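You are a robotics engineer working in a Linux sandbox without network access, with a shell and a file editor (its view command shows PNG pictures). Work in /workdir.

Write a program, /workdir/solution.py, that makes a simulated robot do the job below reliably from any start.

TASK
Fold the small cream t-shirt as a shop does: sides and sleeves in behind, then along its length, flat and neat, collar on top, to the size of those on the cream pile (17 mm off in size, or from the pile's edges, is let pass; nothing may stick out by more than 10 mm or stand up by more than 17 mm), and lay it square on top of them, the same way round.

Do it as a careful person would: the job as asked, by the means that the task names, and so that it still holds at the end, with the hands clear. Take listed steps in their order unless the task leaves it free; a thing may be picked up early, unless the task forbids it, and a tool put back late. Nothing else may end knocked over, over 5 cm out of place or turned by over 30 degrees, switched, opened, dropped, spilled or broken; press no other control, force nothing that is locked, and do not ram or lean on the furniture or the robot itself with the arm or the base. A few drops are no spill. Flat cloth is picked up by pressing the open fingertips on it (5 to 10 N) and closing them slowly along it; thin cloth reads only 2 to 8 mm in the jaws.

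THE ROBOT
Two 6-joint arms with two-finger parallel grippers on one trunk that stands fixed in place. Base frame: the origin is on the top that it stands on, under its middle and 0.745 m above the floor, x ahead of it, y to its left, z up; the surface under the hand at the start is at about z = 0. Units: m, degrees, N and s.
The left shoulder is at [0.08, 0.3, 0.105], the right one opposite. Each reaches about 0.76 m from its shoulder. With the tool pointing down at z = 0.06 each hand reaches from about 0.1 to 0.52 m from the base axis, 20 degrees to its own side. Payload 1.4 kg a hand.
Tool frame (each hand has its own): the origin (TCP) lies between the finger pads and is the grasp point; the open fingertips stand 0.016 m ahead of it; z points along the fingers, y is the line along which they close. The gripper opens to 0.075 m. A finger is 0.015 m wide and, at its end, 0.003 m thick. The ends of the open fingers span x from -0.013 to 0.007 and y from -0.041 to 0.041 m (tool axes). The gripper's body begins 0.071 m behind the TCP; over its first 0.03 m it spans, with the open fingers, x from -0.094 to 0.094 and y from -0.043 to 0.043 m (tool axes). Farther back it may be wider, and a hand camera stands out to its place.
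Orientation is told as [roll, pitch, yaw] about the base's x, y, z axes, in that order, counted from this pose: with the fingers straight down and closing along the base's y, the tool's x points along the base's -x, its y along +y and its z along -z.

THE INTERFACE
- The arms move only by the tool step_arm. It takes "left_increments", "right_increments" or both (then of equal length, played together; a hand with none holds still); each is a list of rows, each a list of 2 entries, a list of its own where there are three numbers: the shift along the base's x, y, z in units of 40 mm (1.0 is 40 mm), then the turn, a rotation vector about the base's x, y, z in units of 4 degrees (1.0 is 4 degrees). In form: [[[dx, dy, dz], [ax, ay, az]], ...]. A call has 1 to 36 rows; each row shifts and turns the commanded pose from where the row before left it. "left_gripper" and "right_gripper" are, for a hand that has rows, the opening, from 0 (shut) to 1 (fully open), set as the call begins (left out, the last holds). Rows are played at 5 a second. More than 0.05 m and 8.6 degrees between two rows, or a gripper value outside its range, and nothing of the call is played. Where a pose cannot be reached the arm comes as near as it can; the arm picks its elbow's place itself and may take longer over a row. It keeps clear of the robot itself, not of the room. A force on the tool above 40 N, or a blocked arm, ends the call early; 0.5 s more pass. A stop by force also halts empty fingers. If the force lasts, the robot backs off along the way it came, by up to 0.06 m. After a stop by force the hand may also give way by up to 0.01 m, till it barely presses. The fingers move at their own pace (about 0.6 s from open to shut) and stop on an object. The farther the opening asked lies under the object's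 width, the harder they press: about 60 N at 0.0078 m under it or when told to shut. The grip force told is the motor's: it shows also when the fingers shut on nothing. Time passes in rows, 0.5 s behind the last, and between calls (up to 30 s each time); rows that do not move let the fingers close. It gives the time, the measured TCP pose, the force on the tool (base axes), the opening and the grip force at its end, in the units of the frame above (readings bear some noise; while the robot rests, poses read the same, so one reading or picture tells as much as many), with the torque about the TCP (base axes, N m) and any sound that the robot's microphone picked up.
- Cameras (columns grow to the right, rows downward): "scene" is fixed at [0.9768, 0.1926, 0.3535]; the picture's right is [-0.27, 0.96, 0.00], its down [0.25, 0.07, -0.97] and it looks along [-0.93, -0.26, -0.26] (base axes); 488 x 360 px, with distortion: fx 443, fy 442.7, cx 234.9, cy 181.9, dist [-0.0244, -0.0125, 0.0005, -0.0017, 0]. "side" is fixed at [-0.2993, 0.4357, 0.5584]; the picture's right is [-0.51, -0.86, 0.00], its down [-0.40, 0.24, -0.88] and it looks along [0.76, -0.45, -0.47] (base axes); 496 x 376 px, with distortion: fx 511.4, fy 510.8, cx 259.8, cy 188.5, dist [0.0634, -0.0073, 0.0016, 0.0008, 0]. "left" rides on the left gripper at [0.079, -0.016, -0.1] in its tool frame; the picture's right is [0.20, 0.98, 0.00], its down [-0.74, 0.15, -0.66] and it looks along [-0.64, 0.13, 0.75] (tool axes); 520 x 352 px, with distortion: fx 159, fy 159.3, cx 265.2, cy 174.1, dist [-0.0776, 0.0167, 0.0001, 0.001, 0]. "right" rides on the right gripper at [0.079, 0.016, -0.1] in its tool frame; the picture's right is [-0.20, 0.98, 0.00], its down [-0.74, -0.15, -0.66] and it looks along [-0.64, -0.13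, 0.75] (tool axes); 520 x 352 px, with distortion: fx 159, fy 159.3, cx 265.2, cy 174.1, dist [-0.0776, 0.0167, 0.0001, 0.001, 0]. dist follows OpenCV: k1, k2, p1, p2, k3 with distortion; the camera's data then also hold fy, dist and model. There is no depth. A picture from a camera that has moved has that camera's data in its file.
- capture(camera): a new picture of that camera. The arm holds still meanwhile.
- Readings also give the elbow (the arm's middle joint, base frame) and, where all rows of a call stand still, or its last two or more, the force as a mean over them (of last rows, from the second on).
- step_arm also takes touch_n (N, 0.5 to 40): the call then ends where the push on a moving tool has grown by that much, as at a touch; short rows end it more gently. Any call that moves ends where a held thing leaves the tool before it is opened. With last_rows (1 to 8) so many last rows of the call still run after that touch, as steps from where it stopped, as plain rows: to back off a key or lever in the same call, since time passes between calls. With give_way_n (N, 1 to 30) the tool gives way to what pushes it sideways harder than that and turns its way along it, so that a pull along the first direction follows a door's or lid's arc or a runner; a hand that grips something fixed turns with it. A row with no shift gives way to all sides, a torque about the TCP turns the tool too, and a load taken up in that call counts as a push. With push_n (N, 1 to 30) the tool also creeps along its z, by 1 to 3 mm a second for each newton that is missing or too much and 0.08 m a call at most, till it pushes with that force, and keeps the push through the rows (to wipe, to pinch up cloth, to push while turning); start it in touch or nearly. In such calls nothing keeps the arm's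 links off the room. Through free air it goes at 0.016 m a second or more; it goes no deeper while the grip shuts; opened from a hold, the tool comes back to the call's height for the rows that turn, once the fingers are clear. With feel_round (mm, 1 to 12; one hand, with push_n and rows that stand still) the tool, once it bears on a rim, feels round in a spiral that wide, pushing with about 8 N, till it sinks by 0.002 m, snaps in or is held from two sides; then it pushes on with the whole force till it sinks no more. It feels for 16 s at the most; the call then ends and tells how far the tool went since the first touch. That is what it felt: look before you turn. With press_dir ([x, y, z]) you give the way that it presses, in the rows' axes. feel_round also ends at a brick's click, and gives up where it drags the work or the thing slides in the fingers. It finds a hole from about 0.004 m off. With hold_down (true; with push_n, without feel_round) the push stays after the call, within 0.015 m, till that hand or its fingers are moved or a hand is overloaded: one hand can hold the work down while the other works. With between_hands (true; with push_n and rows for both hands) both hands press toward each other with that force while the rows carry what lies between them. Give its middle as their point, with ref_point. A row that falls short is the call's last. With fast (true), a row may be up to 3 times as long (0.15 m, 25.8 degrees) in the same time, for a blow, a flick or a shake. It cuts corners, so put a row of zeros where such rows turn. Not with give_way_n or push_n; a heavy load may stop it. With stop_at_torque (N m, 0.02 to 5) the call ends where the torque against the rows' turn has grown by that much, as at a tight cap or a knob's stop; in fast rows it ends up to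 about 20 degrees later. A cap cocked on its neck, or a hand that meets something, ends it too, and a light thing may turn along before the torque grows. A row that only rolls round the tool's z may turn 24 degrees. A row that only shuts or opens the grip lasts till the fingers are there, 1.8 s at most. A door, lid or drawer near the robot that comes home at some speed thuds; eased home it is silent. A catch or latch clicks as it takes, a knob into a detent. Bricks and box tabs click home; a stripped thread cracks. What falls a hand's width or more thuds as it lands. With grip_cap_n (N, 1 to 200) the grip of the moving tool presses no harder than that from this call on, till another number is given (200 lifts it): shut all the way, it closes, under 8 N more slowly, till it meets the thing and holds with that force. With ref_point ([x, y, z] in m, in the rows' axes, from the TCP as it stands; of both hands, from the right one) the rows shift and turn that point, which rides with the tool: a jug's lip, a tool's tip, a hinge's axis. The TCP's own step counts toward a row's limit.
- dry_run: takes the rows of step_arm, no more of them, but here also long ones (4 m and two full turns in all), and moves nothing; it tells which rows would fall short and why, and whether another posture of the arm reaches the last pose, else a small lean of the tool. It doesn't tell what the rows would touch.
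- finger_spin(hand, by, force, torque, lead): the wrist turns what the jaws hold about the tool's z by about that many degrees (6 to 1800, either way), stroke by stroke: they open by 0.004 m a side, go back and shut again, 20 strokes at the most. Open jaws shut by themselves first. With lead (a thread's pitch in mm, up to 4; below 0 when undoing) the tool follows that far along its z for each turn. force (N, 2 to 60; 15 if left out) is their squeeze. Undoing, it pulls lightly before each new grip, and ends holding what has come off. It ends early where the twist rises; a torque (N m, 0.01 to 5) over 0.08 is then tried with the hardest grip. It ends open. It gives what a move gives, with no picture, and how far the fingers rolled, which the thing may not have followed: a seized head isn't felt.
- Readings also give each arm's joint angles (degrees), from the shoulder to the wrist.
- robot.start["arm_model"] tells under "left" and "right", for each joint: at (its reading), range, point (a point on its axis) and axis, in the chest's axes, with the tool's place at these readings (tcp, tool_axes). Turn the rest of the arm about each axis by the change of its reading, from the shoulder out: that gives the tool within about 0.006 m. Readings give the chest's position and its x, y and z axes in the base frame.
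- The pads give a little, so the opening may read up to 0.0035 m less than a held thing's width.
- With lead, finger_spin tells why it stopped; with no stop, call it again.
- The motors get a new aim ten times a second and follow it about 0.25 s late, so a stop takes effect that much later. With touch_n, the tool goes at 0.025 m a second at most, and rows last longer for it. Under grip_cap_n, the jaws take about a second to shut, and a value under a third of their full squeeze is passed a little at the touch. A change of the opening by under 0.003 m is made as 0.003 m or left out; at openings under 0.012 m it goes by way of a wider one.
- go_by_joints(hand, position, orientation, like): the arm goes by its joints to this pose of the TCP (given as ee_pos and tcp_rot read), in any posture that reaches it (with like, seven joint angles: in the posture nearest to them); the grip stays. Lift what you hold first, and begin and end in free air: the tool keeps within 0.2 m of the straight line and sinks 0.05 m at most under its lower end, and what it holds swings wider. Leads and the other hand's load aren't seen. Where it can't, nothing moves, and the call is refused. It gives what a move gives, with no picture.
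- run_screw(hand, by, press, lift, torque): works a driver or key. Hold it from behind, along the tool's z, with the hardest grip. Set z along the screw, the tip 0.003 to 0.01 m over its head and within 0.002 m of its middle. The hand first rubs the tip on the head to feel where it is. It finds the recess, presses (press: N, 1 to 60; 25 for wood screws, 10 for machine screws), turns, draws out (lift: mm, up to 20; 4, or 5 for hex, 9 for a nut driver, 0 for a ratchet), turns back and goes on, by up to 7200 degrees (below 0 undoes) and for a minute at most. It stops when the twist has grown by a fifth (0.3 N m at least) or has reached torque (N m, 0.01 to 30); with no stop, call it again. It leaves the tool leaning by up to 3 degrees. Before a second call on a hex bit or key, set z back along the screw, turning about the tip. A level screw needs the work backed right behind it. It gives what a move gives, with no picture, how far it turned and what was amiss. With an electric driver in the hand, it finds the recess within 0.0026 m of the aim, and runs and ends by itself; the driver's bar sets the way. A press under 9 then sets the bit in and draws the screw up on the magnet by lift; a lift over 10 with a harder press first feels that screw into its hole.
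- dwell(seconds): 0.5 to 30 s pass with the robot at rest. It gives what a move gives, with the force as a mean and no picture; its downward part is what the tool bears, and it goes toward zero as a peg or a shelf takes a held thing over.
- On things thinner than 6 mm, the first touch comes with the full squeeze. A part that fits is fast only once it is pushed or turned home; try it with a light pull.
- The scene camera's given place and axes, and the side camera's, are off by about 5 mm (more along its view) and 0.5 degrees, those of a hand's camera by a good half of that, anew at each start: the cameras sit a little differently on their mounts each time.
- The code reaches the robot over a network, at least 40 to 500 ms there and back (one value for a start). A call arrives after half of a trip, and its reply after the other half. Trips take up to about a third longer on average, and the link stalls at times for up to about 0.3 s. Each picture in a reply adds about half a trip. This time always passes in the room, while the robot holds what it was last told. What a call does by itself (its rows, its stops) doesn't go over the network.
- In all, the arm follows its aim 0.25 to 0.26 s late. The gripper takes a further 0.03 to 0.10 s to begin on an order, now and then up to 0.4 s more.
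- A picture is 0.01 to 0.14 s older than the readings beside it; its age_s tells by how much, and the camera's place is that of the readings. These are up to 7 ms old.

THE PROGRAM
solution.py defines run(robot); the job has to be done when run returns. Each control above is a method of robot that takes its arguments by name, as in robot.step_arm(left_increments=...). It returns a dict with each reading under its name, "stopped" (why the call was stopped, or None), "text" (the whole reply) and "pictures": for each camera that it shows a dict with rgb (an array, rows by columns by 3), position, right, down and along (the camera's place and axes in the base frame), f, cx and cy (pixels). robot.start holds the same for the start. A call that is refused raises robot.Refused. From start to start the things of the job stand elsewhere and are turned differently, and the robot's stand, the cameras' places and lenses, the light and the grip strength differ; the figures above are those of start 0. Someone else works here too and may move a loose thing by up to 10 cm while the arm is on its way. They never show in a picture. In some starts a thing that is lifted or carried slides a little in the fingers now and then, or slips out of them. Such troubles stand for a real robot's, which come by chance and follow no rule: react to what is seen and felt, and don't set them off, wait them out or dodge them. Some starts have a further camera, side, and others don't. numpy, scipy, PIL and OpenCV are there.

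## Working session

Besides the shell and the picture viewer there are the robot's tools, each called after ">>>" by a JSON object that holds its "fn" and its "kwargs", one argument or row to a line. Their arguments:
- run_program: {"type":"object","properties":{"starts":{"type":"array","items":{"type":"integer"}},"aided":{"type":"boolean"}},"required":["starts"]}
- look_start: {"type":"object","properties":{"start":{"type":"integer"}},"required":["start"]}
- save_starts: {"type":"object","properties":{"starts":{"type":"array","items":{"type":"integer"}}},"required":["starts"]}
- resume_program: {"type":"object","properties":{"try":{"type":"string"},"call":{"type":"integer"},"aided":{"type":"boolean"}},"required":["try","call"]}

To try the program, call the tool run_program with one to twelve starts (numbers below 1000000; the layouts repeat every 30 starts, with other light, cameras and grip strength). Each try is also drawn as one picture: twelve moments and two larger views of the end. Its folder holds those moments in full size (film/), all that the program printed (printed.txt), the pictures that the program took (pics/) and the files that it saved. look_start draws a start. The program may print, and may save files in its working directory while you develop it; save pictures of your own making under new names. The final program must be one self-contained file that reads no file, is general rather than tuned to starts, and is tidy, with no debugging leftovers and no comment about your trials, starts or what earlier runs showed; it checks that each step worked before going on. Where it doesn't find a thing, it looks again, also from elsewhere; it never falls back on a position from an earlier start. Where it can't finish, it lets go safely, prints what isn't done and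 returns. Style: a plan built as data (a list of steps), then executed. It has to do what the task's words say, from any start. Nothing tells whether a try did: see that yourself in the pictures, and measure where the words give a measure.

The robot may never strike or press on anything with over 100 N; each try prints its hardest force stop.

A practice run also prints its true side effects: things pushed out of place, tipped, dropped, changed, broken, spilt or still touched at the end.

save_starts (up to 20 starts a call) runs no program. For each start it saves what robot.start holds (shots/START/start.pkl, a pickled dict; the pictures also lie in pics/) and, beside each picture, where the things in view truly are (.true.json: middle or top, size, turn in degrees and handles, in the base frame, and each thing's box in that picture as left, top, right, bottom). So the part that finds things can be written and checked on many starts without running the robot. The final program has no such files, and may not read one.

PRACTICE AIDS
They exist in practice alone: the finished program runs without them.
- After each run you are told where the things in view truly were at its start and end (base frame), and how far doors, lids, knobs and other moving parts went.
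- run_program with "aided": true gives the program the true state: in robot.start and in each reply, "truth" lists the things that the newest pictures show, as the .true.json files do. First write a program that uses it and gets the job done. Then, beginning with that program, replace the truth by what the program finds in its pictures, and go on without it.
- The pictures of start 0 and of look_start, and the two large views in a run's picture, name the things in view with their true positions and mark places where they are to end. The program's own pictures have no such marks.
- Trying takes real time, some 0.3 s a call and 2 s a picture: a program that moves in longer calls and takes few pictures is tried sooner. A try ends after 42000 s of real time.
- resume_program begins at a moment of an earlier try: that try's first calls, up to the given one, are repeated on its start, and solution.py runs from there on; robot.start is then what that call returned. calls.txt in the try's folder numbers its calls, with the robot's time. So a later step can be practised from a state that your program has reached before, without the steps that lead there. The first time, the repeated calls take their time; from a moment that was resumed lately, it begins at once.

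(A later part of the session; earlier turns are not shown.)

```bash
cd /workdir; cat src/p1.py
```

```text
"""Fold the cream t-shirt as a shop does and lay it on the cream pile.

Both hands pinch the cloth on a fold line, lift it until it hangs, and sweep it
down so that the hanging part goes underneath: first each side with its sleeve,
then the hem half, this last fold being laid straight on to the pile. The hand
cameras are matched against the shirt's pattern, which tells both where the
cloth is and where the fingertips truly are.
"""
import copy
import itertools
from collections import namedtuple

import cv2
import numpy as np
from scipy.linalg import block_diag
from scipy.ndimage import map_coordinates
from scipy.spatial.transform import Rotation

SIDES = ("left", "right")
UP = np.array([0.0, 0.0, 1.0])
TOOL_X, TOOL_Y, TOOL_Z = np.eye(3)
TOOL_DOWN = np.diag([-1.0, 1.0, -1.0])
FINGERTIP = np.array([-0.003, 0.0, 0.016])
TIP_CORNERS = np.array([(-0.006, 0.0, 0.016), (0.007, 0.0, 0.016)])
LENS = np.array([0.079, 0.0, -0.1])
FULL_GAP = 0.075


class Failed(Exception):
    """A step did not work and cannot be put right."""


def unit(vector):
    return vector / np.linalg.norm(vector, axis=-1, keepdims=True)


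def turn(rotvec):
    return Rotation.from_rotvec(rotvec).as_matrix()


def turn_between(first, second):
    return Rotation.from_matrix(second @ np.swapaxes(first, -1, -2)).as_rotvec()


def heading(angle):
    return np.array([np.cos(angle), np.sin(angle), 0.0])


# ---------------------------------------------------------------- kinematics

class Arm:
    """One arm's kinematics, and the balls that stand for its bulk."""

    JOINTS = [0, 1, 3, 4, 5, 6]
    # Link, place in the link's axes and radius (mm), from the foot outward.
    BALLS = np.array([
        (0, 29, 0, 0, 55), (1, 3, 10, 0, 58), (1, 2, 67, -2, 45), (1, 0, 125, -2, 41), (1, 0, 199, 2, 48),
        (1, 9, 257, -3, 53), (1, -14, 262, 1, 48), (2, 28, 35, -43, 59), (2, -26, 31, -48, 60), (2, 0, 85, -42, 47),
        (2, 0, 141, -31, 41), (2, 0, 195, -14, 42), (2, 0, 251, 4, 53), (3, 0, 87, -24, 40), (3, 0, 86, 20, 34),
        (4, -42, 3, 0, 37), (4, -32, 27, -4, 27), (5, -85, 45, -62, 13), (5, -85, -45, -62, 13), (5, -45, 0, -80, 25),
        (5, -8, 45, -64, 20), (5, -8, -45, -64, 20), (5, 34, -13, -124, 8), (5, 88, -17, -110, 17),
        (5, -10, 0, -37, 24), (5, -3, 0, 0, 20)])
    LINKS, OFFSETS, RADII = BALLS[:, 0], BALLS[:, 1:4] / 1000, BALLS[:, 4] / 1000
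    UPPER, WRIST = LINKS <= 1, LINKS >= 3

    def __init__(self, start, side):
        model, chest = start["arm_model"][side], np.array(start["chest position"])
        self.sign = 1.0 if side == "left" else -1.0
        self.rest = np.radians(np.array(model["at"])[self.JOINTS])
        self.low, self.high = np.radians(np.array(model["range"])[self.JOINTS]).T
        self.points = np.array(model["point"])[self.JOINTS] + chest
        self.axes = unit(np.array(model["axis"])[self.JOINTS])
        self.tcp = np.array(model["tcp"]) + chest
        self.tool = Rotation.from_matrix(np.array(model["tool_axes"]).T).as_matrix()

    def flawed(self, flaws):
        """A copy with a small turn and shift before each joint and before the tool, and six errors of angle."""
        arm, rot, shift, places, rots = copy.copy(self), np.eye(3), 0.0, [], []
        twists = flaws[:42].reshape(7, 6)
        for pivot, small_turn, small_shift in zip([*self.points, self.tcp], turn(twists[:, :3]), twists[:, 3:]):
            places.append(rot @ (pivot + small_shift) + shift)
            rot = rot @ small_turn
            shift = places[-1] - rot @ pivot
            rots.append(rot)
        arm.points, arm.tcp, arm.tool = np.array(places[:6]), places[6], rot @ self.tool
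        arm.axes = np.einsum("kij,kj->ki", rots[:6], self.axes)
        arm.rest = self.rest - flaws[42:]
        return arm

    def chain(self, q):
        """TCP, tool axes, joint points and joint axes for joint angles of shape (..., 6)."""
        rot, shift = np.broadcast_to(np.eye(3), q.shape[:-1] + (3, 3)), 0.0
        points, axes = [], []
        for k, cross in enumerate(np.cross(np.eye(3), self.axes[:, None])):
            points.append(rot @ self.points[k] + shift)
            axes.append(rot @ self.axes[k])
            angle = (q[..., k] - self.rest[k])[..., None, None]
            rot = rot @ (np.eye(3) + np.sin(angle) * cross + (1 - np.cos(angle)) * (cross @ cross))
            shift = points[k] - rot @ self.points[k]
        return rot @ self.tcp + shift, rot @ self.tool, np.stack(points, -2), np.stack(axes, -2)

    def angles_for(self, tcp, tool, q):
        """Joint angles near q that give this pose."""
        for _ in range(6):
            here, axes_here, points, axes = self.chain(q)
            jacobian = np.vstack([np.cross(axes, here - points).T, axes.T])
            error = np.r_[tcp - here, turn_between(axes_here, tool)]
            q = q + np.linalg.solve(jacobian.T @ jacobian + 1e-5 * np.eye(6), jacobian.T @ error)
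        return q

    def balls(self, chain):
        tcp, tool, points, axes = chain
        pivots = axes[..., :5, :] * np.array([self.sign, 1, 1, 1, self.sign])[:, None]
        across = unit(np.cross(pivots, np.diff(points, axis=-2)))
        frames = np.stack([pivots, np.cross(across, pivots), across], -1)
        frames = np.concatenate([frames, tool[..., None, :, :] * [1, self.sign, 1]], -3)[..., self.LINKS, :, :]
        origins = np.concatenate([points[..., :5, :], tcp[..., None, :]], -2)[..., self.LINKS, :]
        return origins + np.einsum("...ij,...j->...i", frames, self.OFFSETS)


# ------------------------------------------------------------------ postures

# A point of the tool is to be at a place, give or take slack. Each aim is
# (axis of the tool, direction in the room, wanted cosine between them, slack).
Goal = namedtuple("Goal", "point place slack aims")


def grip_goal(place, ridge, outward, point, lean=0.0, slack=0.002, level=0.35, square=0.25, upright=0.6):
    """That point of the fingers at place, closing across ridge, the wrist leaning outward by lean degrees."""
    fingers = -np.cos(np.radians(lean)) * UP - np.sin(np.radians(lean)) * outward
    return Goal(point, place, slack,
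                [(TOOL_Y, ridge, 0.0, square), (TOOL_Y, fingers, 0.0, level), (TOOL_Z, ridge, 0.0, upright),
                 (TOOL_Z, fingers, 1.0, 0.6)])


def look_goal(target, height, wide):
    """The camera over target, with the wide side of its view along wide."""
    clear_view = unit(np.array([-0.22, 0.0, 1.0]))
    return Goal(LENS, target + height * UP, 0.03,
                [(clear_view, np.cross(wide, UP), 0.0, 0.08), (clear_view, wide, 0.0, 0.35),
                 (TOOL_X, wide, 0.0, 0.3), (TOOL_Z, UP, -1.0, 0.5)])


class Planner:
    """Finds joint angles for both arms along a row of waypoints by least squares."""

    MAST = np.array([(-0.08 * z, 0.0, z) for z in (0.025, 0.085, 0.14, 0.2, 0.26, 0.32)])
    MAST_RADII = np.array([0.06, 0.04, 0.026, 0.025, 0.025, 0.025])
    JOINT_MARGIN = np.radians([8, 8, 30, 4, 15, 6])
    RAISE = np.radians([0, -15, -10, 0, 0])

    def __init__(self, arms):
        self.arms = self.true_arms = arms
        self.pile = None
        self.bounds = [-0.44, 0.44]
        self.wariness = self.apart = 0.0

    def hindrances(self, q, true_balls, floor):
        """How far the arms come too near their limits, themselves and the room, in units of slack."""
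        def gaps(first, second, first_radii, second_radii):
            squares = (first ** 2).sum(-1)[..., None] + (second ** 2).sum(-1)[..., None, :]
            squares = squares - 2 * first @ np.swapaxes(second, -1, -2)
            return (np.sqrt(np.maximum(squares, 1e-9)) - second_radii).min(-1) - first_radii

        radii, upper, wrist = Arm.RADII, Arm.UPPER, Arm.WRIST
        read_balls = [arm.balls(arm.chain(q[..., k, :])) for k, arm in enumerate(self.arms)]
        near = [room + self.apart + self.wariness - gaps(*balls, radii, radii) for room, balls in ((0.016, read_balls), (0.008, true_balls))]
        margin = radii[wrist] + 0.008
        margin[-1] = -0.02
        for k, arm in enumerate(self.arms):
            read, true = read_balls[k], true_balls[k][..., wrist, :]
            for others, sizes in ((read[..., upper, :], radii[upper]), (self.MAST, self.MAST_RADII)):
                near.append(0.01 + self.wariness - gaps(read[..., wrist, :], others, radii[wrist], sizes))
            near.append(np.maximum(margin, radii[wrist] + floor[:, None]) - true[..., 2])
            sideways = true_balls[k][..., 1]
            near.append(np.maximum(sideways - self.bounds[1], self.bounds[0] - sideways) + radii)
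            if self.pile is not None:
                near.append(np.maximum(margin, radii[wrist] + floor[:, None] / 2) - self.pile.distance(true))
            angles = q[..., k, :]
            beyond = np.maximum(arm.low - angles, angles - arm.high) + self.JOINT_MARGIN
            near.append(0.15 * beyond + self.wariness / 2)
        return np.maximum(np.concatenate(near, -1), 0) / 0.004

    def terms(self, q, wishes, floor):
        """Residuals of each waypoint, what is to change little between waypoints, and what over the whole way."""
        points, places, slacks, axes, directions, cosines, aim_slacks, span, twist = wishes
        chains = [arm.chain(q[..., k, :]) for k, arm in enumerate(self.true_arms)]
        tcp, tool = (np.stack([chain[i] for chain in chains], -2 - i) for i in (0, 1))
        there = tcp + np.einsum("...ij,...j->...i", tool, points)
        aims = (np.einsum("...ij,...tj,...ti->...t", tool, axes, directions) - cosines) / aim_slacks
        line = there[..., 0, :] - there[..., 1, :]
        stretch = span * (np.linalg.norm(line, axis=-1) - np.linalg.norm(places[:, 0] - places[:, 1], axis=-1)) / 0.001
        line_in_hands = np.einsum("...kij,...i->...kj", tool, unit(-np.diff(tcp + tool @ FINGERTIP, axis=-2)[..., 0, :]))
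        balls = [arm.balls(chain) for arm, chain in zip(self.arms, chains)]
        flat = q.shape[:-2] + (-1,)
        residuals = [((there - places) / slacks).reshape(flat), aims.reshape(flat), stretch[..., None],
                     self.hindrances(q, balls, floor)]
        steady = [q.reshape(flat) / 0.5, tool.reshape(flat) / 0.45, tcp.reshape(flat) / 0.3, line_in_hands.reshape(flat) / twist]
        return np.concatenate(residuals, -1), np.concatenate(steady, -1), line_in_hands.reshape(flat) / max(twist, 0.5)

    def solve(self, waypoints, q, floor=-1.0, fixed=(), twist=None, rounds=40):
        """Joint angles (waypoints, 2, 6) near the guess q, and their cost. Waypoints in fixed stay as guessed.

        With twist the hands hold cloth between them: they keep their distance, and each turns against
        the line between them by about that little from one waypoint to the next.
        """
        count = len(waypoints)
        free = Goal(FINGERTIP, UP, 1e3, [(TOOL_Z, UP, 0.0, 1e3)] * 4)
        goals = [[waypoint.get(side, free) for side in SIDES] for waypoint in waypoints]
        wishes = [np.array([[goal[i] * np.ones(3) for goal in pair] for pair in goals]) for i in range(3)]
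        wishes += [np.array([[[aim[i] for aim in goal.aims] for goal in pair] for pair in goals]) for i in range(4)]
        wishes += [np.array([bool(twist and waypoint) for waypoint in waypoints]), twist or np.inf]
        floor = np.ones(count) * floor
        loose = np.ones((count, 12), bool)
        loose[list(fixed)] = False
        loose = loose.ravel()
        nudges = np.vstack([np.zeros(12), 1e-4 * np.eye(12)]).reshape(13, 1, 2, 6)

        def linearise(q):
            parts = self.terms(q + nudges, wishes, floor)
            blocks = np.eye(count), np.diff(np.eye(count), axis=0), np.eye(count) - np.eye(count)[0]
            jacobian = [np.einsum("ab,jbm->ambj", block, (part[1:] - part[0]) / 1e-4).reshape(-1, 12 * count)
                        for block, part in zip(blocks, parts)]
            residual = np.concatenate([(block @ part[0]).ravel() for block, part in zip(blocks, parts)])
            live = residual != 0
            return residual[live], np.vstack(jacobian)[live][:, loose]

        damping = 30.0
        residual, jacobian = linearise(q)
        for _ in range(rounds):
            step = np.zeros(12 * count)
            step[loose] = -np.linalg.solve(jacobian.T @ jacobian + damping * np.eye(loose.sum()), jacobian.T @ residual)
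            trial = q + np.clip(step, -0.4, 0.4).reshape(q.shape)
            outcome = linearise(trial)
            gain = residual @ residual - outcome[0] @ outcome[0]
            if gain > 0:
                q, (residual, jacobian), damping = trial, outcome, damping / 3
                if gain < 0.01 and damping < 10:
                    break
            else:
                damping = damping * 5 + 1
        return q, residual @ residual

    def guesses(self, waypoints, side):
        """First guesses for one arm: one for each way round that the hand could take."""
        arm = self.arms[SIDES.index(side)]
        places = np.array([waypoint[side].place for waypoint in waypoints]) - arm.points[0]
        reach = np.clip(np.hypot(places[:, 0], places[:, 1]), 0.15, 0.7)
        q = np.tile(np.radians([0.0, 0.0, 0.0, 50.0, 90.0, 0.0]), (len(waypoints), 1))
        q[:, 0] = np.arctan2(places[:, 1], places[:, 0]) * arm.axes[0, 2]
        q[:, 1] = np.radians(np.interp(reach, [0.15, 0.4, 0.7], [-25, 15, 55]))
        q[:, 2] = np.radians(np.interp(reach, [0.15, 0.4, 0.7], [130, 90, 45]))
        return [q + np.radians([0, 0, 0, 0, 0, spin]) for spin in (-70, 70)]

    def best(self, waypoints, twist=None, near=None):
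        """The cheapest solution over the ways round that the two hands could take, favouring a posture if given."""
        starts = itertools.product(*[self.guesses(waypoints, side) for side in SIDES])
        tries = [self.solve(waypoints, np.stack(start, 1), twist=twist, rounds=18) for start in starts]
        costs = [cost + (0 if near is None else 0.5 * np.sum((q[0] - near) ** 2)) for q, cost in tries]
        return self.solve(waypoints, tries[np.argmin(costs)][0], twist=twist)

    def transit(self, first, last, least_share=0.0):
        """A way through free air between two postures; where it must, by way of the resting posture or a share of it."""
        ways = []
        for share in (least_share, 0.6, 1.0):
            via = (first + last) / 2
            via[:, :5] += share * (np.array([arm.rest[:5] for arm in self.arms]) + self.RAISE - via[:, :5])
            legs = [np.linspace(one, other, int(np.clip(np.abs(other - one).max() / 0.15, 1, 7)) + 1)
                    for one, other in ((first, via), (via, last))]
            q = np.concatenate([legs[0], legs[1][1:]])
            q = self.solve([{}] * len(q), q, floor=0.06, fixed=(0, -1), rounds=25)[0]
            fine = np.linspace(q[:-1], q[1:], 5, axis=1).reshape(-1, 2, 6)
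            balls = [arm.balls(arm.chain(fine[:, k])) for k, arm in enumerate(self.true_arms)]
            near = self.hindrances(fine, balls, np.full(len(fine), -1.0))
            ways.append(((near - np.maximum(near[0], near[-1])).max(), q[1:]))
            if ways[-1][0] < 1.5:
                break
        return min(ways, key=lambda way: way[0])[1]
```

```bash
cd /workdir; cat src/p2.py
```

```text
# -------------------------------------------------------------------- vision

class View:
    """A hand camera's picture, with its lens and its place."""

    FINGER_END = [(0.008, -0.001, 0.019), (0.008, 0.005, 0.019), (-0.014, -0.001, 0.019), (0.008, 0.01, -0.02),
                  (-0.03, -0.001, -0.02), (0.008, -0.001, -0.02)]
    FINGER_ROOT = FINGER_END[3:] + [(0.008, 0.03, -0.05), (0.0, 0.035, -0.075), (0.0, 0.0, -0.075), (-0.07, 0.0, -0.07)]
    BODY = [(x, y, z) for x in (0.0, -0.09) for y in (-0.05, 0.05) for z in (-0.056, -0.11)]

    def __init__(self, picture, side, q, tcp, tool, gap):
        self.side, self.q, self.tcp, self.tool, self.gap = side, q, tcp, tool, gap
        self.lens = picture
        self.read_axes = np.column_stack([picture[name] for name in ("right", "down", "along")])
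        self.read_place = np.array(picture["position"], float)
        self.axes, self.place = self.read_axes, self.read_place
        logs = np.log(cv2.GaussianBlur(picture["rgb"].astype(np.float32), (0, 0), 0.8) + 4)
        self.light = logs[..., 1].copy()
        self.warmth = logs[..., 0] - logs[..., 2]
        self.purple = logs[..., 2] - 1.5 * logs[..., 1] + 0.5 * logs[..., 0]
        self.clear = np.ones(self.light.shape, np.float32)
        parts = [np.array(self.BODY)] + [(np.array(part) + [0, gap / 2, 0]) * [1, sign, 1]
                                         for part in (self.FINGER_END, self.FINGER_ROOT) for sign in (1, -1)]
        for part in parts:
            cv2.fillConvexPoly(self.clear, cv2.convexHull(self.project(tcp + part @ tool.T).astype(np.int32)), 0)
        self.clear = cv2.erode(self.clear, np.ones((7, 7)), borderValue=0)
        self.obstacles, self.moves = np.zeros((0, 3)), None

    def project(self, points):
        local = (points - self.place) @ self.axes
        depth = np.maximum(local[..., 2], 1e-3)
        x, y = local[..., 0] / depth, local[..., 1] / depth
        k1, k2, p1, p2, _ = self.lens["dist"]
        r2 = np.minimum(x * x + y * y, 6.0)
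        gain = 1 + k1 * r2 + k2 * r2 * r2
        column = self.lens["f"] * (x * gain + 2 * p1 * x * y + p2 * r2 * (1 + 2 * x * x / (x * x + y * y + 1e-9)))
        row = self.lens["fy"] * (y * gain + 2 * p2 * x * y + p1 * r2 * (1 + 2 * y * y / (x * x + y * y + 1e-9)))
        return np.clip(np.stack([column + self.lens["cx"], row + self.lens["cy"]], -1), -3000, 3000)

    def slopes(self, points):
        """How the pixel of each point moves with the point: (points, 2, 3)."""
        return np.stack([self.project(points + 1e-4 * axis) - self.project(points) for axis in np.eye(3)], -1) / 1e-4

    def sample(self, image, pixels):
        """The image at these pixels; NaN outside the picture and on the hand."""
        at = [pixels[..., 1], pixels[..., 0]]
        clear = map_coordinates(self.clear, at, order=0) > 0
        return np.where(clear, map_coordinates(image, at, order=1), np.nan)

    def hidden(self, points):
        """Which points lie behind the other arm."""
        rays, offsets = unit(points - self.place), self.obstacles - self.place
        ahead = rays @ offsets.T
        aside = np.sqrt(np.maximum((offsets ** 2).sum(-1) - ahead ** 2, 0))
        return ((ahead > 0) & (aside < Arm.RADII[:len(offsets)] + 0.005)).any(-1)

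    def from_above(self, image, points):
        """The image laid out on a grid of points."""
        return np.where(self.hidden(points), np.nan, self.sample(image, self.project(points)))

    def lens_shift(self):
        """How far the camera sits off its given place in tool axes, going by the fingertips; None if unclear."""
        shifts = []
        for sign in (1, -1):
            end = self.tcp + self.tool @ [0.006, sign * (self.gap / 2 + 0.0015), 0.016]
            apex, root = self.project(np.array([end, end + self.tool @ [-0.002, sign * 0.001, -0.022]]))
            way = unit(apex - root)
            along, across = np.meshgrid(np.arange(-16, 9, 0.25), np.arange(-9, 9.1, 0.25), indexing="ij")
            pixels = apex + along[..., None] * way + across[..., None] * np.array([-way[1], way[0]])
            light = np.exp(map_coordinates(self.light, [pixels[..., 1], pixels[..., 0]], order=1))
            dark, bright = np.percentile(light[:16], 10), np.percentile(light[-16:], 10)
            finger = light < (dark + bright) / 2
            if bright < 1.6 * dark or finger[-4:].any():
                return None
            finger &= along > along[finger].max() - 4
            if np.ptp(across[finger]) > 8:
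                return None
            miss = pixels[finger].mean(0) + 1.5 * way - apex
            shifts.append(-np.linalg.pinv(self.slopes(end[None])[0]) @ miss)
        return self.tool.T @ np.mean(shifts, 0)


def trace(corners, step=0.009):
    """Points along a row of corners, each with the normal to the right of the way."""
    points, normals = [], []
    for first, second in zip(corners, corners[1:]):
        count = max(1, round(np.linalg.norm(second - first) / step))
        points += [first + (second - first) * (k + 0.5) / count for k in range(count)]
        normals += [unit(second - first)[::-1] * [1, -1]] * count
    return np.array(points), np.array(normals)


def both_halves(points, normals):
    return np.vstack([points, points * [-1, 1]]), np.vstack([normals, normals * [-1, 1]])


class Thing:
    """Something flat whose values begin with x, y and heading.

    Its own coordinates are (across, along); along runs from the collar toward the hem.
    """

    values = np.zeros(3)

    @property
    def along(self):
        return heading(self.values[2])

    @property
    def across(self):
        return np.cross(UP, self.along)

    def lay(self, flat, height, values=None):
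        """Places in the room of points given in the thing's own coordinates."""
        x, y, angle = (self.values if values is None else values)[:3]
        flat, along = np.asarray(flat, float), heading(angle)
        places = [x, y, 0.0] + flat[..., :1] * np.cross(UP, along) + flat[..., 1:] * along
        return places + np.asarray(height)[..., None] * UP

    def own(self, places):
        offset = places - self.lay([0, 0], 0.0)
        return np.stack([offset @ self.across, offset @ self.along], -1)

    def marks(self, view):
        """Points of the print in own coordinates, and the pixels where the view shows them."""
        return np.zeros((0, 2)), np.zeros((0, 2))


class Shirt(Thing):
    """The shirt. Further values: stretch, shear, bend, loft, three for each side's folded edge, and their thickness."""

    LENGTH, HALF_BODY, HALF_SPAN = 0.434, 0.1664, 0.256
    PATTERN = np.array([(0, 0.001), (0.03, -0.002), (0.054, -0.012), (0.066, -0.001), (0.135, 0.0275), (0.165, 0.042),
                        (HALF_SPAN, 0.095), (0.202, 0.184), (0.166, 0.17), (HALF_BODY, LENGTH), (0, LENGTH)])
    PRINT = np.array([0.0, 0.15])
    PATCHES = np.array([(0, 0.122), (-0.034, 0.14), (0.034, 0.14), (-0.034, 0.172), (0.034, 0.172), (0, 0.16), (0, 0.22)])
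    HEIGHT, ROLL = 0.003, 0.006
    SPREAD = np.array([0.04, 0.04, 0.12] + [0.0003] * 4 + [0.008] * 6 + [0.003])
    EDGE = {1: slice(7, 10), -1: slice(10, 13)}

    def __init__(self):
        self.values = np.zeros(len(self.SPREAD))
        self.folded, self.extent = [], self.LENGTH
        self.print_image = None
        self.retrace()

    def edge(self, side, along, values=None):
        """How far the folded edge on that side lies from the middle line."""
        top, hem, bulge = (self.values if values is None else values)[self.EDGE[side]]
        share = along / self.LENGTH
        return top + (hem - top) * share + 4 * bulge * share * (1 - share)

    def midway(self, along):
        """The place on the table midway between the folded edges."""
        return self.warp([(self.edge(1, along) - self.edge(-1, along)) / 2, along], 0.0)

    def retrace(self):
        flat, normals = both_halves(*trace(self.PATTERN))
        owner = np.zeros(len(flat))
        for side in self.folded:
            keep = side * flat[:, 0] < 0.078
            along = np.arange(0.025, self.LENGTH - 0.01, 0.009)
            flat = np.vstack([flat[keep], np.column_stack([0 * along, along])])
            normals = np.vstack([normals[keep], np.tile([side, 0], (len(along), 1))])
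            owner = np.r_[owner[keep], np.full(len(along), side)]
        keep = flat[:, 1] <= self.extent
        self.flat, self.normals, self.owner = flat[keep], normals[keep], owner[keep]
        self.roughness = np.where(self.owner != 0, 0.003, 0.002 if self.folded else 0.0012)

    def warp(self, flat, height, values=None):
        values = self.values if values is None else values
        stretch, shear, bend = values[3:6]
        across, along = np.moveaxis(np.asarray(flat, float), -1, 0)
        middle = along - self.LENGTH / 2
        bent = [across + bend * middle ** 2, along + stretch * middle + across * (shear - 2 * bend * middle)]
        return self.lay(np.stack(bent, -1), height, values)

    def outline(self, values=None, eye=UP):
        """Points of the outline; a folded edge is round, so its outline depends on where the eye is."""
        values = self.values if values is None else values
        flat, rolled = self.flat.copy(), self.owner != 0
        for side in self.folded:
            flat[self.owner == side, 0] = side * self.edge(side, flat[self.owner == side, 1], values)
        slant = np.arctan2(((flat - self.own(eye)) * self.normals).sum(-1), eye[2])
        flat += (rolled * self.ROLL * (np.cos(slant) - 1))[:, None] * self.normals
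        height = self.ROLL * (1 + np.sin(slant)) + (slant > 0) * values[13]
        return self.warp(flat, np.where(rolled, height, self.HEIGHT + 0.001 * len(self.folded) + 0.4 * (slant > 0) * values[13]), values)

    def facing(self, view):
        return np.ones(len(self.flat), bool)

    def on_print(self, flat, values=None):
        return self.warp(flat, self.HEIGHT + (self.values if values is None else values)[6], values)

    def print_in(self, view):
        """The chest as the view shows it, one pixel to the millimetre."""
        grid = np.stack(np.meshgrid(np.arange(-80, 81), np.arange(75, 266)), -1) / 1000
        return view.from_above(view.light, self.on_print(grid)).astype(np.float32)

    def marks(self, view):
        found, half, reach = [], 16, 9
        if self.print_image is not None:
            seen = self.print_in(view)
            for patch in self.PATCHES:
                column, row = np.round(patch * 1000).astype(int) + [80, -75]
                known, window = (image[row - size:row + size + 1, column - size:column + size + 1]
                                 for image, size in ((self.print_image, half), (seen, half + reach)))
                if np.isnan(known).any() or np.isnan(window).mean() > 0.1:
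                    continue
                scores = cv2.matchTemplate(np.nan_to_num(window, nan=np.nanmedian(window)), known, cv2.TM_CCOEFF_NORMED)
                weights = np.maximum(scores - scores.max() + 0.04, 0)
                shift = np.array([(weights * index).sum() for index in np.indices(scores.shape)[::-1]]) / weights.sum()
                if scores.max() > 0.72 and np.abs(shift - reach).max() < reach - 1.5:
                    found.append((patch, view.project(self.on_print(patch + (shift - reach) / 1000))))
        return np.array(found).reshape(-1, 2, 2).transpose(1, 0, 2)


class Pile(Thing):
    """The top shirt of the pile. Further values: its height."""

    WIDTH, LENGTH = 0.189, 0.229
    PATTERN = np.array([(0, -0.102), (0.03, -0.104), (0.054, -0.111), (0.066, -0.103), (0.091, -0.095), (0.092, 0.1),
                        (0.08, 0.112), (0, 0.112)])
    PRINT = np.array([0.0, 0.048])
    HEIGHT = 0.029
    SPREAD = np.array([0.04, 0.04, 0.12, 0.002])

    def __init__(self):
        self.values = np.zeros(len(self.SPREAD))
        self.flat, self.normals = both_halves(*trace(self.PATTERN))
        self.roughness = np.full(len(self.flat), 0.003)

    @property
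    def top(self):
        return self.HEIGHT + self.values[3] + 0.013

    def outline(self, values=None, eye=UP):
        return self.lay(self.flat, self.HEIGHT + (self.values if values is None else values)[3], values)

    def facing(self, view):
        """The edges behind which the camera sees the table and not the shirt below."""
        return ((self.flat - self.own(view.place)) * self.normals).sum(-1) > 0.3 * (view.place[2] - self.HEIGHT)

    def distance(self, places):
        beyond = np.abs(self.own(places)) - [self.WIDTH / 2, self.LENGTH / 2]
        beyond = np.concatenate([beyond, places[..., 2:] - self.top], -1)
        return np.linalg.norm(np.maximum(beyond, 0), axis=-1) + np.minimum(beyond.max(-1), 0)


def search(thing, views, avoid=None):
    """The x, y and heading at which the thing's outline and print best match the views, and the score."""
    cell = 0.005
    grid = np.stack(np.meshgrid(np.arange(-0.1, 0.9, cell), np.arange(-0.7, 0.7, cell), indexing="ij"), -1)
    places = np.concatenate([grid, np.full(grid.shape[:2] + (1,), thing.HEIGHT)], -1)
    layers = []
    for view in views:
        warmth, purple = (view.from_above(image, places) for image in (view.warmth, view.purple))
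        slope = np.stack(np.gradient(cv2.GaussianBlur(warmth, (5, 5), 1.0)), -1)
        slope /= np.maximum(np.linalg.norm(slope, axis=-1, keepdims=True), 0.06)
        spot = np.clip((purple - np.nanpercentile(purple, 70)) / 0.15 - 0.5, 0, 1)
        layers.append(np.nan_to_num(np.dstack([slope, spot])))
    evidence = cv2.GaussianBlur(np.sum(layers, 0), (0, 0), 1.5) * 3
    evidence[..., :2] /= np.maximum(np.linalg.norm(evidence[..., :2], axis=-1, keepdims=True), 1)
    evidence[..., 2] = cv2.blur(np.minimum(evidence[..., 2], 1), (15, 15))
    if avoid is not None:
        evidence[np.linalg.norm(places - avoid, axis=-1) < 0.1, 2] = -1
    spectra = np.fft.rfft2(evidence, axes=(0, 1))
    flat = thing.own(thing.outline())
    best, middle = (-np.inf, None), (grid[..., 0] > 0.05) & (np.abs(grid[..., 1]) < 0.55)
    for angle in np.radians(np.arange(0, 360, 4)):
        pose = (0.0, 0.0, angle)
        cells = np.round(thing.lay(np.vstack([flat, thing.PRINT]), 0.0, pose)[:, :2] / cell).astype(int)
        stencil = np.zeros(evidence.shape)
        stencil[cells[:-1, 0], cells[:-1, 1], :2] = thing.lay(thing.normals, 0.0, pose)[:, :2] / len(flat)
        stencil[cells[-1, 0], cells[-1, 1], 2] = 0.6
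        scores = np.fft.irfft2((spectra * np.fft.rfft2(stencil, axes=(0, 1)).conj()).sum(-1), evidence.shape[:2])
        scores *= middle
        if scores.max() > best[0]:
            best = (scores.max(), np.r_[grid[np.unravel_index(scores.argmax(), scores.shape)], angle])
    return best[1], best[0]


class World:
    """Kalman estimate of the flaws in the arms' readings and of where the shirt and the pile are."""

    TWIST_SPREADS = [(0.018, 0.013)] + [(0.002, 0.002)] * 5 + [(0.005, 0.004)]
    ANGLE_SPREADS = np.radians([0.7, 1.7, 1.5, 2.7, 1.3, 2.0, 0.0])
    PASSING = np.radians(0.2)
    SHAKE = np.array([0.002] * 3 + [0.0006] * 3)

    def __init__(self, arms):
        self.arms = dict(zip(SIDES, arms))
        self.shirt, self.pile = Shirt(), Pile()
        blocks = [self.flaw_covariance(arm) for arm in arms]
        blocks += [np.diag(spread ** 2) for spread in (Shirt.SPREAD, Pile.SPREAD, self.SHAKE)]
        ends = np.cumsum([len(block) for block in blocks])
        names = (*SIDES, self.shirt, self.pile, "shake")
        self.slots = {name: np.arange(end - len(block), end) for name, end, block in zip(names, ends, blocks)}
        self.mean, self.cov = np.zeros(ends[-1]), block_diag(*blocks)
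        self.last_q = {side: self.arms[side].rest for side in SIDES}
        self.random = np.random.default_rng(0)

    def flaw_covariance(self, arm):
        blocks = []
        for axis, angle, (tilt, shift) in zip([*arm.axes, UP], self.ANGLE_SPREADS, self.TWIST_SPREADS):
            blocks += [tilt ** 2 * np.eye(3) + angle ** 2 * np.outer(axis, axis), shift ** 2 * np.eye(3)]
        return block_diag(*blocks, self.PASSING ** 2 * np.eye(6))

    def adopt(self, mean):
        self.mean = mean
        for thing in (self.shirt, self.pile):
            thing.values = mean[self.slots[thing]]

    def forget(self, slots, values, spread):
        """Set these values anew, unrelated to all else."""
        self.cov[slots, :] = self.cov[:, slots] = 0
        self.cov[slots, slots] = np.square(spread)
        self.mean[slots] = values
        self.adopt(self.mean)

    def true_arm(self, side, nudge=0.0):
        return self.arms[side].flawed(self.mean[self.slots[side]] + nudge)

    def correction(self, side, q):
        """The turn and shift that take the hand from where it is read to where it truly is."""
        read, true = self.arms[side].chain(q), self.true_arm(side).chain(q)
        rot = true[1] @ read[1].T
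        return rot, true[0] - rot @ read[0]

    def camera_moves(self, view):
        """How the view's camera turns and shifts with the state: (6, state)."""
        tcp, tool = self.true_arm(view.side).chain(view.q)[:2]
        slots, moves = self.slots[view.side], np.zeros((6, len(self.mean)))
        for slot, nudge in zip(slots, 1e-5 * np.eye(len(slots))):
            moved, turned = self.true_arm(view.side, nudge).chain(view.q)[:2]
            swing = turn_between(tool, turned)
            moves[:, slot] = np.r_[swing, moved - tcp + np.cross(swing, view.place - tcp)] / 1e-5
        moves[:, self.slots["shake"]] = np.eye(6)
        return moves

    def drift(self, side, q):
        """Let the passing errors fade by how far the arm has moved."""
        kept = 0.97 * np.exp(-np.linalg.norm(q - self.last_q[side]) / 0.8)
        slots = self.slots[side][-6:]
        self.mean[slots] *= kept
        self.cov[slots, :] *= kept
        self.cov[:, slots] *= kept
        self.cov[slots, slots] += (1 - kept ** 2) * self.PASSING ** 2
        self.last_q[side] = q

    def settle(self, view):
        """Put the view's camera where the estimate has it."""
        rot, shift = self.correction(view.side, view.q)
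        shake = self.mean[self.slots["shake"]]
        view.axes = turn(shake[:3]) @ rot @ view.read_axes
        view.place = rot @ view.read_place + shift + shake[3:]

    def sensitivity(self, view, thing, locate):
        """The pixels of the points locate(values), their slopes, and how they move with the state."""
        points = locate(thing.values)
        moves = np.zeros(points.shape + (len(self.mean),))
        for slot, nudge in zip(self.slots[thing], 1e-5 * np.eye(len(thing.values))):
            moves[..., slot] = (locate(thing.values + nudge) - points) / 1e-5
        moves -= np.cross(np.eye(3), points[:, None] - view.place).transpose(0, 2, 1) @ view.moves[:3] + view.moves[3:]
        slopes = view.slopes(points)
        return view.project(points), slopes, slopes @ moves

    def edges(self, view, thing, offsets):
        """For the outline points in view: the step in colour at offsets across the edge, and how the edge moves."""
        pixels, slopes, moves = self.sensitivity(view, thing, lambda values: thing.outline(values, view.place))
        outward = thing.normals[:, :1] * thing.across + thing.normals[:, 1:] * thing.along
        tangent = np.einsum("nij,nj->ni", slopes, np.cross(UP, outward))
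        normal = unit(tangent[:, ::-1] * [1, -1] + 1e-9)
        scale = np.einsum("ni,nij,nj->n", normal, slopes, outward)
        normal *= np.sign(scale)[:, None]
        outer, inner = (view.sample(view.warmth, pixels[:, None] + (offsets[:, None] + side) * normal[:, None])
                        for side in (1.5, -1.5))
        steps = outer - inner
        seen = ~np.isnan(steps[:, np.abs(offsets) <= 2]).any(1) & thing.facing(view) & ~view.hidden(thing.outline())
        seen &= np.abs(scale) > 120
        noise = 1.6 * np.hypot(0.45, np.abs(scale) * thing.roughness)
        return np.nan_to_num(steps[seen]), np.einsum("ni,nij->nj", normal, moves)[seen], noise[seen], seen

    def rough_fit(self, view, things):
        """Move the estimate to the best of many drawn guesses, narrowing the draw round by round."""
        offsets = np.arange(-40.0, 41.0)
        parts = [self.edges(view, thing, offsets) for thing in things]
        steps, moves = (np.vstack([part[i] for part in parts]) for i in (0, 1))
        if len(steps) < 10:
            return
        root = np.linalg.cholesky(self.cov + 1e-12 * np.eye(len(self.cov)))
        basis = np.linalg.svd(moves @ root, full_matrices=False)[2][:9].T
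        moves, centre, spread = moves @ root @ basis, np.zeros(9), 1.3 * np.eye(9)
        for blur in (4.0, 3.0, 2.0, 1.5, 1.0):
            response = cv2.GaussianBlur(np.clip(steps, 0, 0.3), (0, 1), blur) * blur
            draws = centre + self.random.standard_normal((2500, 9)) @ spread.T
            where = np.clip(np.round(draws @ moves.T).astype(int) + 40, 0, 80)
            scores = response[np.arange(len(steps)), where].sum(1) - 0.05 * (draws ** 2).sum(1)
            elite = draws[np.argsort(scores)[-60:]]
            centre, spread = elite[-20:].mean(0), np.linalg.cholesky(1.5 * np.cov(elite.T) + 1e-6 * np.eye(9))
        self.adopt(self.mean + root @ basis @ centre)

    def observe(self, view, things):
        """Fit the view to the things. Returns, for each, the share of its outline in view that was matched."""
        self.drift(view.side, view.q)
        self.forget(self.slots["shake"], 0.0, self.SHAKE)
        prior, information = self.mean.copy(), np.linalg.inv(self.cov + 1e-12 * np.eye(len(self.cov)))
        self.settle(view)
        view.moves = self.camera_moves(view)
        self.rough_fit(view, things)
        for reach in (7, 5, 4, 4):
            self.settle(view)
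            offsets = np.arange(-reach, reach + 0.1, 0.25)
            rows, misses, shares = [], [], []
            for thing in things:
                steps, moves, noise, _ = self.edges(view, thing, offsets)
                peaks = steps.max(1, initial=0)
                weights = np.maximum(steps - 0.65 * peaks[:, None], 0) + 1e-9
                miss, found = weights @ offsets / weights.sum(1) / noise, peaks > 0.1
                rows.append((moves / noise[:, None])[found])
                misses.append(miss[found])
                shares.append((found & (np.abs(miss) < 1.3)).sum() / len(miss) if len(miss) >= 12 else np.nan)
                flat, shown = thing.marks(view)
                if len(flat):
                    pixels, slopes, moves = self.sensitivity(view, thing, lambda values: thing.on_print(flat, values))
                    noise = np.hypot(0.4, 0.001 * np.linalg.norm(slopes, axis=-1))
                    rows.append((moves / noise[..., None]).reshape(-1, len(prior)))
                    misses.append(((shown - pixels) / noise).ravel())
            rows, misses, step = np.vstack(rows), np.concatenate(misses), np.zeros(len(prior))
            for _ in range(4):
                weighted = rows.T / (1 + (misses - rows @ step) ** 2)
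                step = np.linalg.solve(information + weighted @ rows, weighted @ misses + information @ (prior - self.mean))
            self.adopt(self.mean + step)
        self.settle(view)
        if any(share < 0.5 for share in shares):
            self.adopt(prior)
        else:
            self.cov = np.linalg.inv(information + weighted @ rows)
        return shares
```

```bash
cd /workdir; cat src/dev.py; cat crop.py; cat res.py; export OMP_NUM_THREADS=1 OPENBLAS_NUM_THREADS=1; timeout 100 python crop.py v/a.png 4 400 026s132:end:0 026s50:end:0 026s30:end:0 026s78:end:0 026s58:end:0 026s36:end:0 026s37:end:0 026s49:end:0; timeout 200 python top.py v/b.png 4 400 026s132 026s50 026s30 026s78 026s58 026s36 026s37 026s49
```

```text
# ================= development only
import os, pickle, time, traceback
np.set_printoptions(precision=1, suppress=True, linewidth=220)
START = int(os.getcwd().split('start')[-1].split('_')[0]) if 'start' in os.getcwd() else -1
_f = open('log.txt', 'w'); _t0 = time.time(); _J = []; _n = [0]; _views = []; _calls = []; _truth = []
def log(*a): print(*a, file=_f, flush=True)
def _wrap(cls, name, before=None, after=None):
    orig = getattr(cls, name)
    def f(self, *a, **k):
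        if before: before(self, *a, **k)
        r = orig(self, *a, **k)
        if after: after(self, r, *a, **k)
        return r
    setattr(cls, name, f); return f
def _snap(tag, cams=('scene', 'side')):
    rig = _J[0].rig
    for c in cams:
        try: r = rig.robot.capture(camera=c)
        except Exception: continue
        _n[0] += 1; cv2.imwrite('s%03d_%s_%s.jpg' % (_n[0], tag, c), r['pictures'][c]['rgb'][:, :, ::-1], [1, 93])
        if 'truth' in r: _truth.append((_n[0], tag, r['truth']))
def _before(rig, rows, **k): _calls.append(dict(q0=rig.q.copy(), pose0=list(rig.poses), trail=rig.trailing.copy(), rows=rows, k=k))
def _play(rig, ok, rows, **k):
    r = rig.reply; j = _J[0]; _calls[-1].update(q1=rig.q.copy(), pose1=list(rig.poses), ok=ok, text=r['text'])
    why = '' if ok else 'CUT %s ' % r['stopped'] + ' / '.join(l for l in r['text'].split('\n') if 'reach' in l or 'stop' in l or 'sound' in l)
    log('t%.0f w%.0f n%d' % (r['t'], time.time() - _t0, len(next(iter(rows.values())))), *('%s=%s' % (a[:4], b) for a, b in k.items() if a != 'press_dir'), 'tips', *(j.tips() * 1e3), 'gap', rig.gaps * 1e3, 'Fz', *[r[s + '_contact_force'][2] for s in SIDES], why)
_wrap(Rig, 'play', before=_before, after=_play)
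def _follow(rig, ok, path, **k):
    j = _J[0]; want = np.array([(lambda c: c[0] + c[1] @ FINGERTIP)(a.chain(q)) for a, q in zip(j.planner.true_arms, path[-1])])
    log('      miss', *((j.tips() - want) * 1e3), 'dq', np.degrees(np.abs(rig.q - path[-1]).max(1)))
    _calls[-1]['path'] = np.array(path)
    if rig.gaps.max() < 0.015 and _step_now[0] > 2: _snap('held')
_wrap(Rig, 'follow', after=_follow)
def _overlay(W, v, things, z=2):
    im = v.lens['rgb']; im = np.clip(im * (235 / np.percentile(im, 97)), 0, 255).astype(np.uint8)[:, :, ::-1]; im = cv2.resize(im, None, fx=z, fy=z, interpolation=cv2.INTER_CUBIC)
    for t in things:
        seen = W.edges(v, t, np.arange(-2, 2.1))[3]
        for p, s in zip(v.project(t.outline()), seen): cv2.circle(im, tuple(np.round((p + .5) * z - .5).astype(int).tolist()), 2, (0, 200, 0) if s else (0, 0, 255), -1)
        for p in t.marks(v)[1]: cv2.circle(im, tuple(np.round((p + .5) * z - .5).astype(int).tolist()), 3, (255, 255, 0), 1)
    return im
def _obs(W, shares, v, things, **k):
    _n[0] += 1; cv2.imwrite('s%03d_fit_%s.jpg' % (_n[0], v.side), _overlay(W, v, things), [1, 85])
    rot, sh = W.correction(v.side, v.q); tip = rot @ (v.tcp + v.tool @ FINGERTIP) + sh; s = W.shirt.values
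    log('   fit%d' % _n[0], v.side[0], np.array(shares) * 100, 'tip own', W.shirt.own(tip) * 1e3, 'z%.1f' % (tip[2] * 1e3), 'marks', len(W.shirt.marks(v)[0]), 'shirt', s[:3] * [1e3, 1e3, 57.3], s[3:] * 1e3 if W.shirt.folded else '', 'pile', W.pile.values * [1e3, 1e3, 57.3, 1e3])
    _views.append(dict(n=_n[0], pic=v.lens, side=v.side, q=v.q, tcp=v.tcp, tool=v.tool, gap=v.gap, place=v.place, axes=v.axes, read_place=v.read_place, obstacles=v.obstacles, shirt=s.copy(), folded=list(W.shirt.folded), pile=W.pile.values.copy()))
_wrap(World, 'observe', after=_obs)
_wrap(Job, '__init__', after=lambda j, r, robot: _J.append(j))
def _top(j, r, goals):
    for v in r:
        j.world.settle(v); _views.append(dict(n=-_n[0], step=_step_now[0], pic=v.lens, side=v.side, q=v.q, tcp=v.tcp, tool=v.tool, gap=v.gap, place=v.place, axes=v.axes, read_place=v.read_place, obstacles=v.obstacles, shirt=j.shirt.values.copy(), folded=list(j.shirt.folded), pile=j.pile.values.copy()))
_wrap(Job, 'look_from', after=_top); _step_now = [0]; _count = [0]
class _Robot:
    def __init__(s, robot, start): s.robot, s.start, s.Refused = robot, start, robot.Refused
    def __getattr__(s, name):
        def f(**k): _count[0] += 1; return getattr(s.robot, name)(**k)
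        return f
def _plain(x):
    if isinstance(x, Spot): return ('Spot', [_plain(y) for y in x])
    if isinstance(x, dict): return {k: _plain(v) for k, v in x.items()}
    if isinstance(x, (list, tuple)): return [_plain(y) for y in x]
    return x
def _unplain(x):
    if isinstance(x, tuple): return Spot(*x[1])
    if isinstance(x, dict): return {k: _unplain(v) for k, v in x.items()}
    if isinstance(x, list): return [_unplain(y) for y in x]
    return x
def _save(j, i):
    W, g = j.world, j.rig
    pickle.dump(dict(start=dict(g.robot.start), mean=W.mean, cov=W.cov, last_q=W.last_q, folded=j.shirt.folded, extent=j.shirt.extent, apart=j.planner.apart, print_image=j.shirt.print_image, trailing=g.trailing, lens=g.lens_shifts, reply={k: v for k, v in g.reply.items() if k != 'pictures'}, count=_count[0], held=_plain(getattr(j, 'held', None))), open('job%d.pkl' % i, 'wb'))
def _load(j, S):
    W, g = j.world, j.rig
    W.adopt(S['mean']); W.cov, W.last_q, j.shirt.folded, j.shirt.print_image, g.trailing, g.lens_shifts = (S[k] for k in ('cov', 'last_q', 'folded', 'print_image', 'trailing', 'lens'))
    j.shirt.extent = S.get('extent', Shirt.LENGTH); j.planner.apart = S.get('apart', 0); j.shirt.retrace(); g.read(S['reply']); j.planner.true_arms = [W.true_arm(s) for s in SIDES]; j.keep_clear_of_pile(); j.held = _unplain(S['held']); _count[0] = S['count']
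def _step(i, name, fn):
    def f(job, **k):
        if i < _first[0]: return
        if i > 1: _save(job, i)
        _step_now[0] = i; log('==', i, name, 'call', _count[0]); r = fn(job, **k)
        if fn.__name__ == 'inspect': _snap('end')
        elif fn.__name__.startswith('fold_'): _snap('fold')
        elif fn.__name__ == 'take_up': _snap('grip', ('left', 'right'))
        return r
    return f
PLAN[:] = [(n, _step(i, n, f), a) for i, (n, f, a) in enumerate(PLAN)]
_run = run; _first = [0]; RESUME = None
def run(robot):
    global START
    start = robot.start
    if RESUME:
        S = pickle.load(open('/workdir/runs/%s/job%d.pkl' % RESUME[:2], 'rb')); start = S['start']; _first[0] = RESUME[-1]; START = 'R'
        _wrap(Job, '__init__', after=lambda j, r, robot: _load(j, S))
    for k, v in VARY.get(START, {}).items(): setattr(globals()[k.split('.')[0]], k.split('.')[1], v)
    log('start', START, RESUME, VARY.get(START))
    for t in start.get('truth', []):
        if 'shirt' in t['name']: log('   truth', {k: v for k, v in t.items() if k in ('centre', 'yaw', 'neck', 'own_corners')})
    try: _run(_Robot(robot, start))
    except Exception: log(traceback.format_exc()); print(traceback.format_exc()[-400:])
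    pickle.dump(dict(cams={c: {k: np.array(v) for k, v in p.items() if k != 'rgb'} for c, p in start['pictures'].items()}, views=_views, calls=_calls, truth=_truth, start={k: v for k, v in start.items() if k != 'pictures'}), open('views.pkl', 'wb'))
# crop.py out cols size run:tag:index ...  -> crops around the shirt (truth centre) from the fixed cameras
import sys,glob,pickle,json,cv2,numpy as np
out,cols,size=sys.argv[1],int(sys.argv[2]),int(sys.argv[3]); ims=[]
for spec in sys.argv[4:]:
    run,tag,idx=spec.split(':')[:3]; d='runs/'+run.replace('s','_start'); D=pickle.load(open(d+'/views.pkl','rb'))
    for cam in (spec.split(':')[3:] or ('scene','side')):
        fs=sorted(glob.glob(f'{d}/s*_{tag}_{cam}.jpg'))
        if not fs: continue
        f=fs[int(idx)]; n=int(f.split('/')[-1][1:4]); im=cv2.imread(f)
        T=[x for m,_,t in D['truth'] if abs(m-n)<=1 for x in t if 'neck' in x]; c=np.array(T[0]['centre']); p=D['cams'][cam]
        l=(c-p['position'])@np.array([p['right'],p['down'],p['along']]).T; u=l[:2]/l[2]*p['f']+[p['cx'],p['cy']]; h=(0.17 if tag in('held','end','gone') else .26)*p['f']/l[2]
        s=size/(2*h); im=cv2.warpAffine(im,np.array([[s,0,size/2-s*u[0]],[0,s,size/2-s*u[1]]]),(size,size),flags=cv2.INTER_CUBIC)
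        im=np.clip((im/np.percentile(im,99))**.85*250,0,255).astype(np.uint8); cv2.putText(im,f'{run} {n} {tag}',(4,16),0,.5,(0,255,255),1); ims.append(im)
while len(ims)%cols: ims.append(0*ims[0])
cv2.imwrite(out,np.vstack([np.hstack(ims[i:i+cols]) for i in range(0,len(ims),cols)]),[1,88])
import pickle,sys,glob,numpy as np
np.set_printoptions(precision=0,suppress=True,linewidth=220)
for d in sys.argv[1:]:
    D=pickle.load(open(d+'/views.pkl','rb'))
    T=[t for t in D['truth'] if t[1]=='end']
    th={(x['name'],x['centre'][2]):x for t in T for x in t[2]}
    if not T: print(d,'no end'); continue
    sh=[x for x in th.values() if 'neck' in x][0]; pl=max([x for x in th.values() if 'folded' in x['name']]+[x for x in D['start']['truth'] if 'folded' in x['name']],key=lambda x:x['centre'][2])
    a=np.radians(pl['yaw']+270); al=np.array([np.cos(a),np.sin(a),0]); ac=np.cross([0,0,1],al); M=np.array([ac,al,[0,0,1]]); c=np.array(pl['centre'])*[1,1,0]; f=lambda p:(np.array(p)-c)@M.T*1e3
    print(d[5:],'c',f(sh['centre']),'top',sh['top_z'],'neck',f(sh['neck']),'corn',*f(sh['corners']),'own',*f(sh['own_corners']))
```

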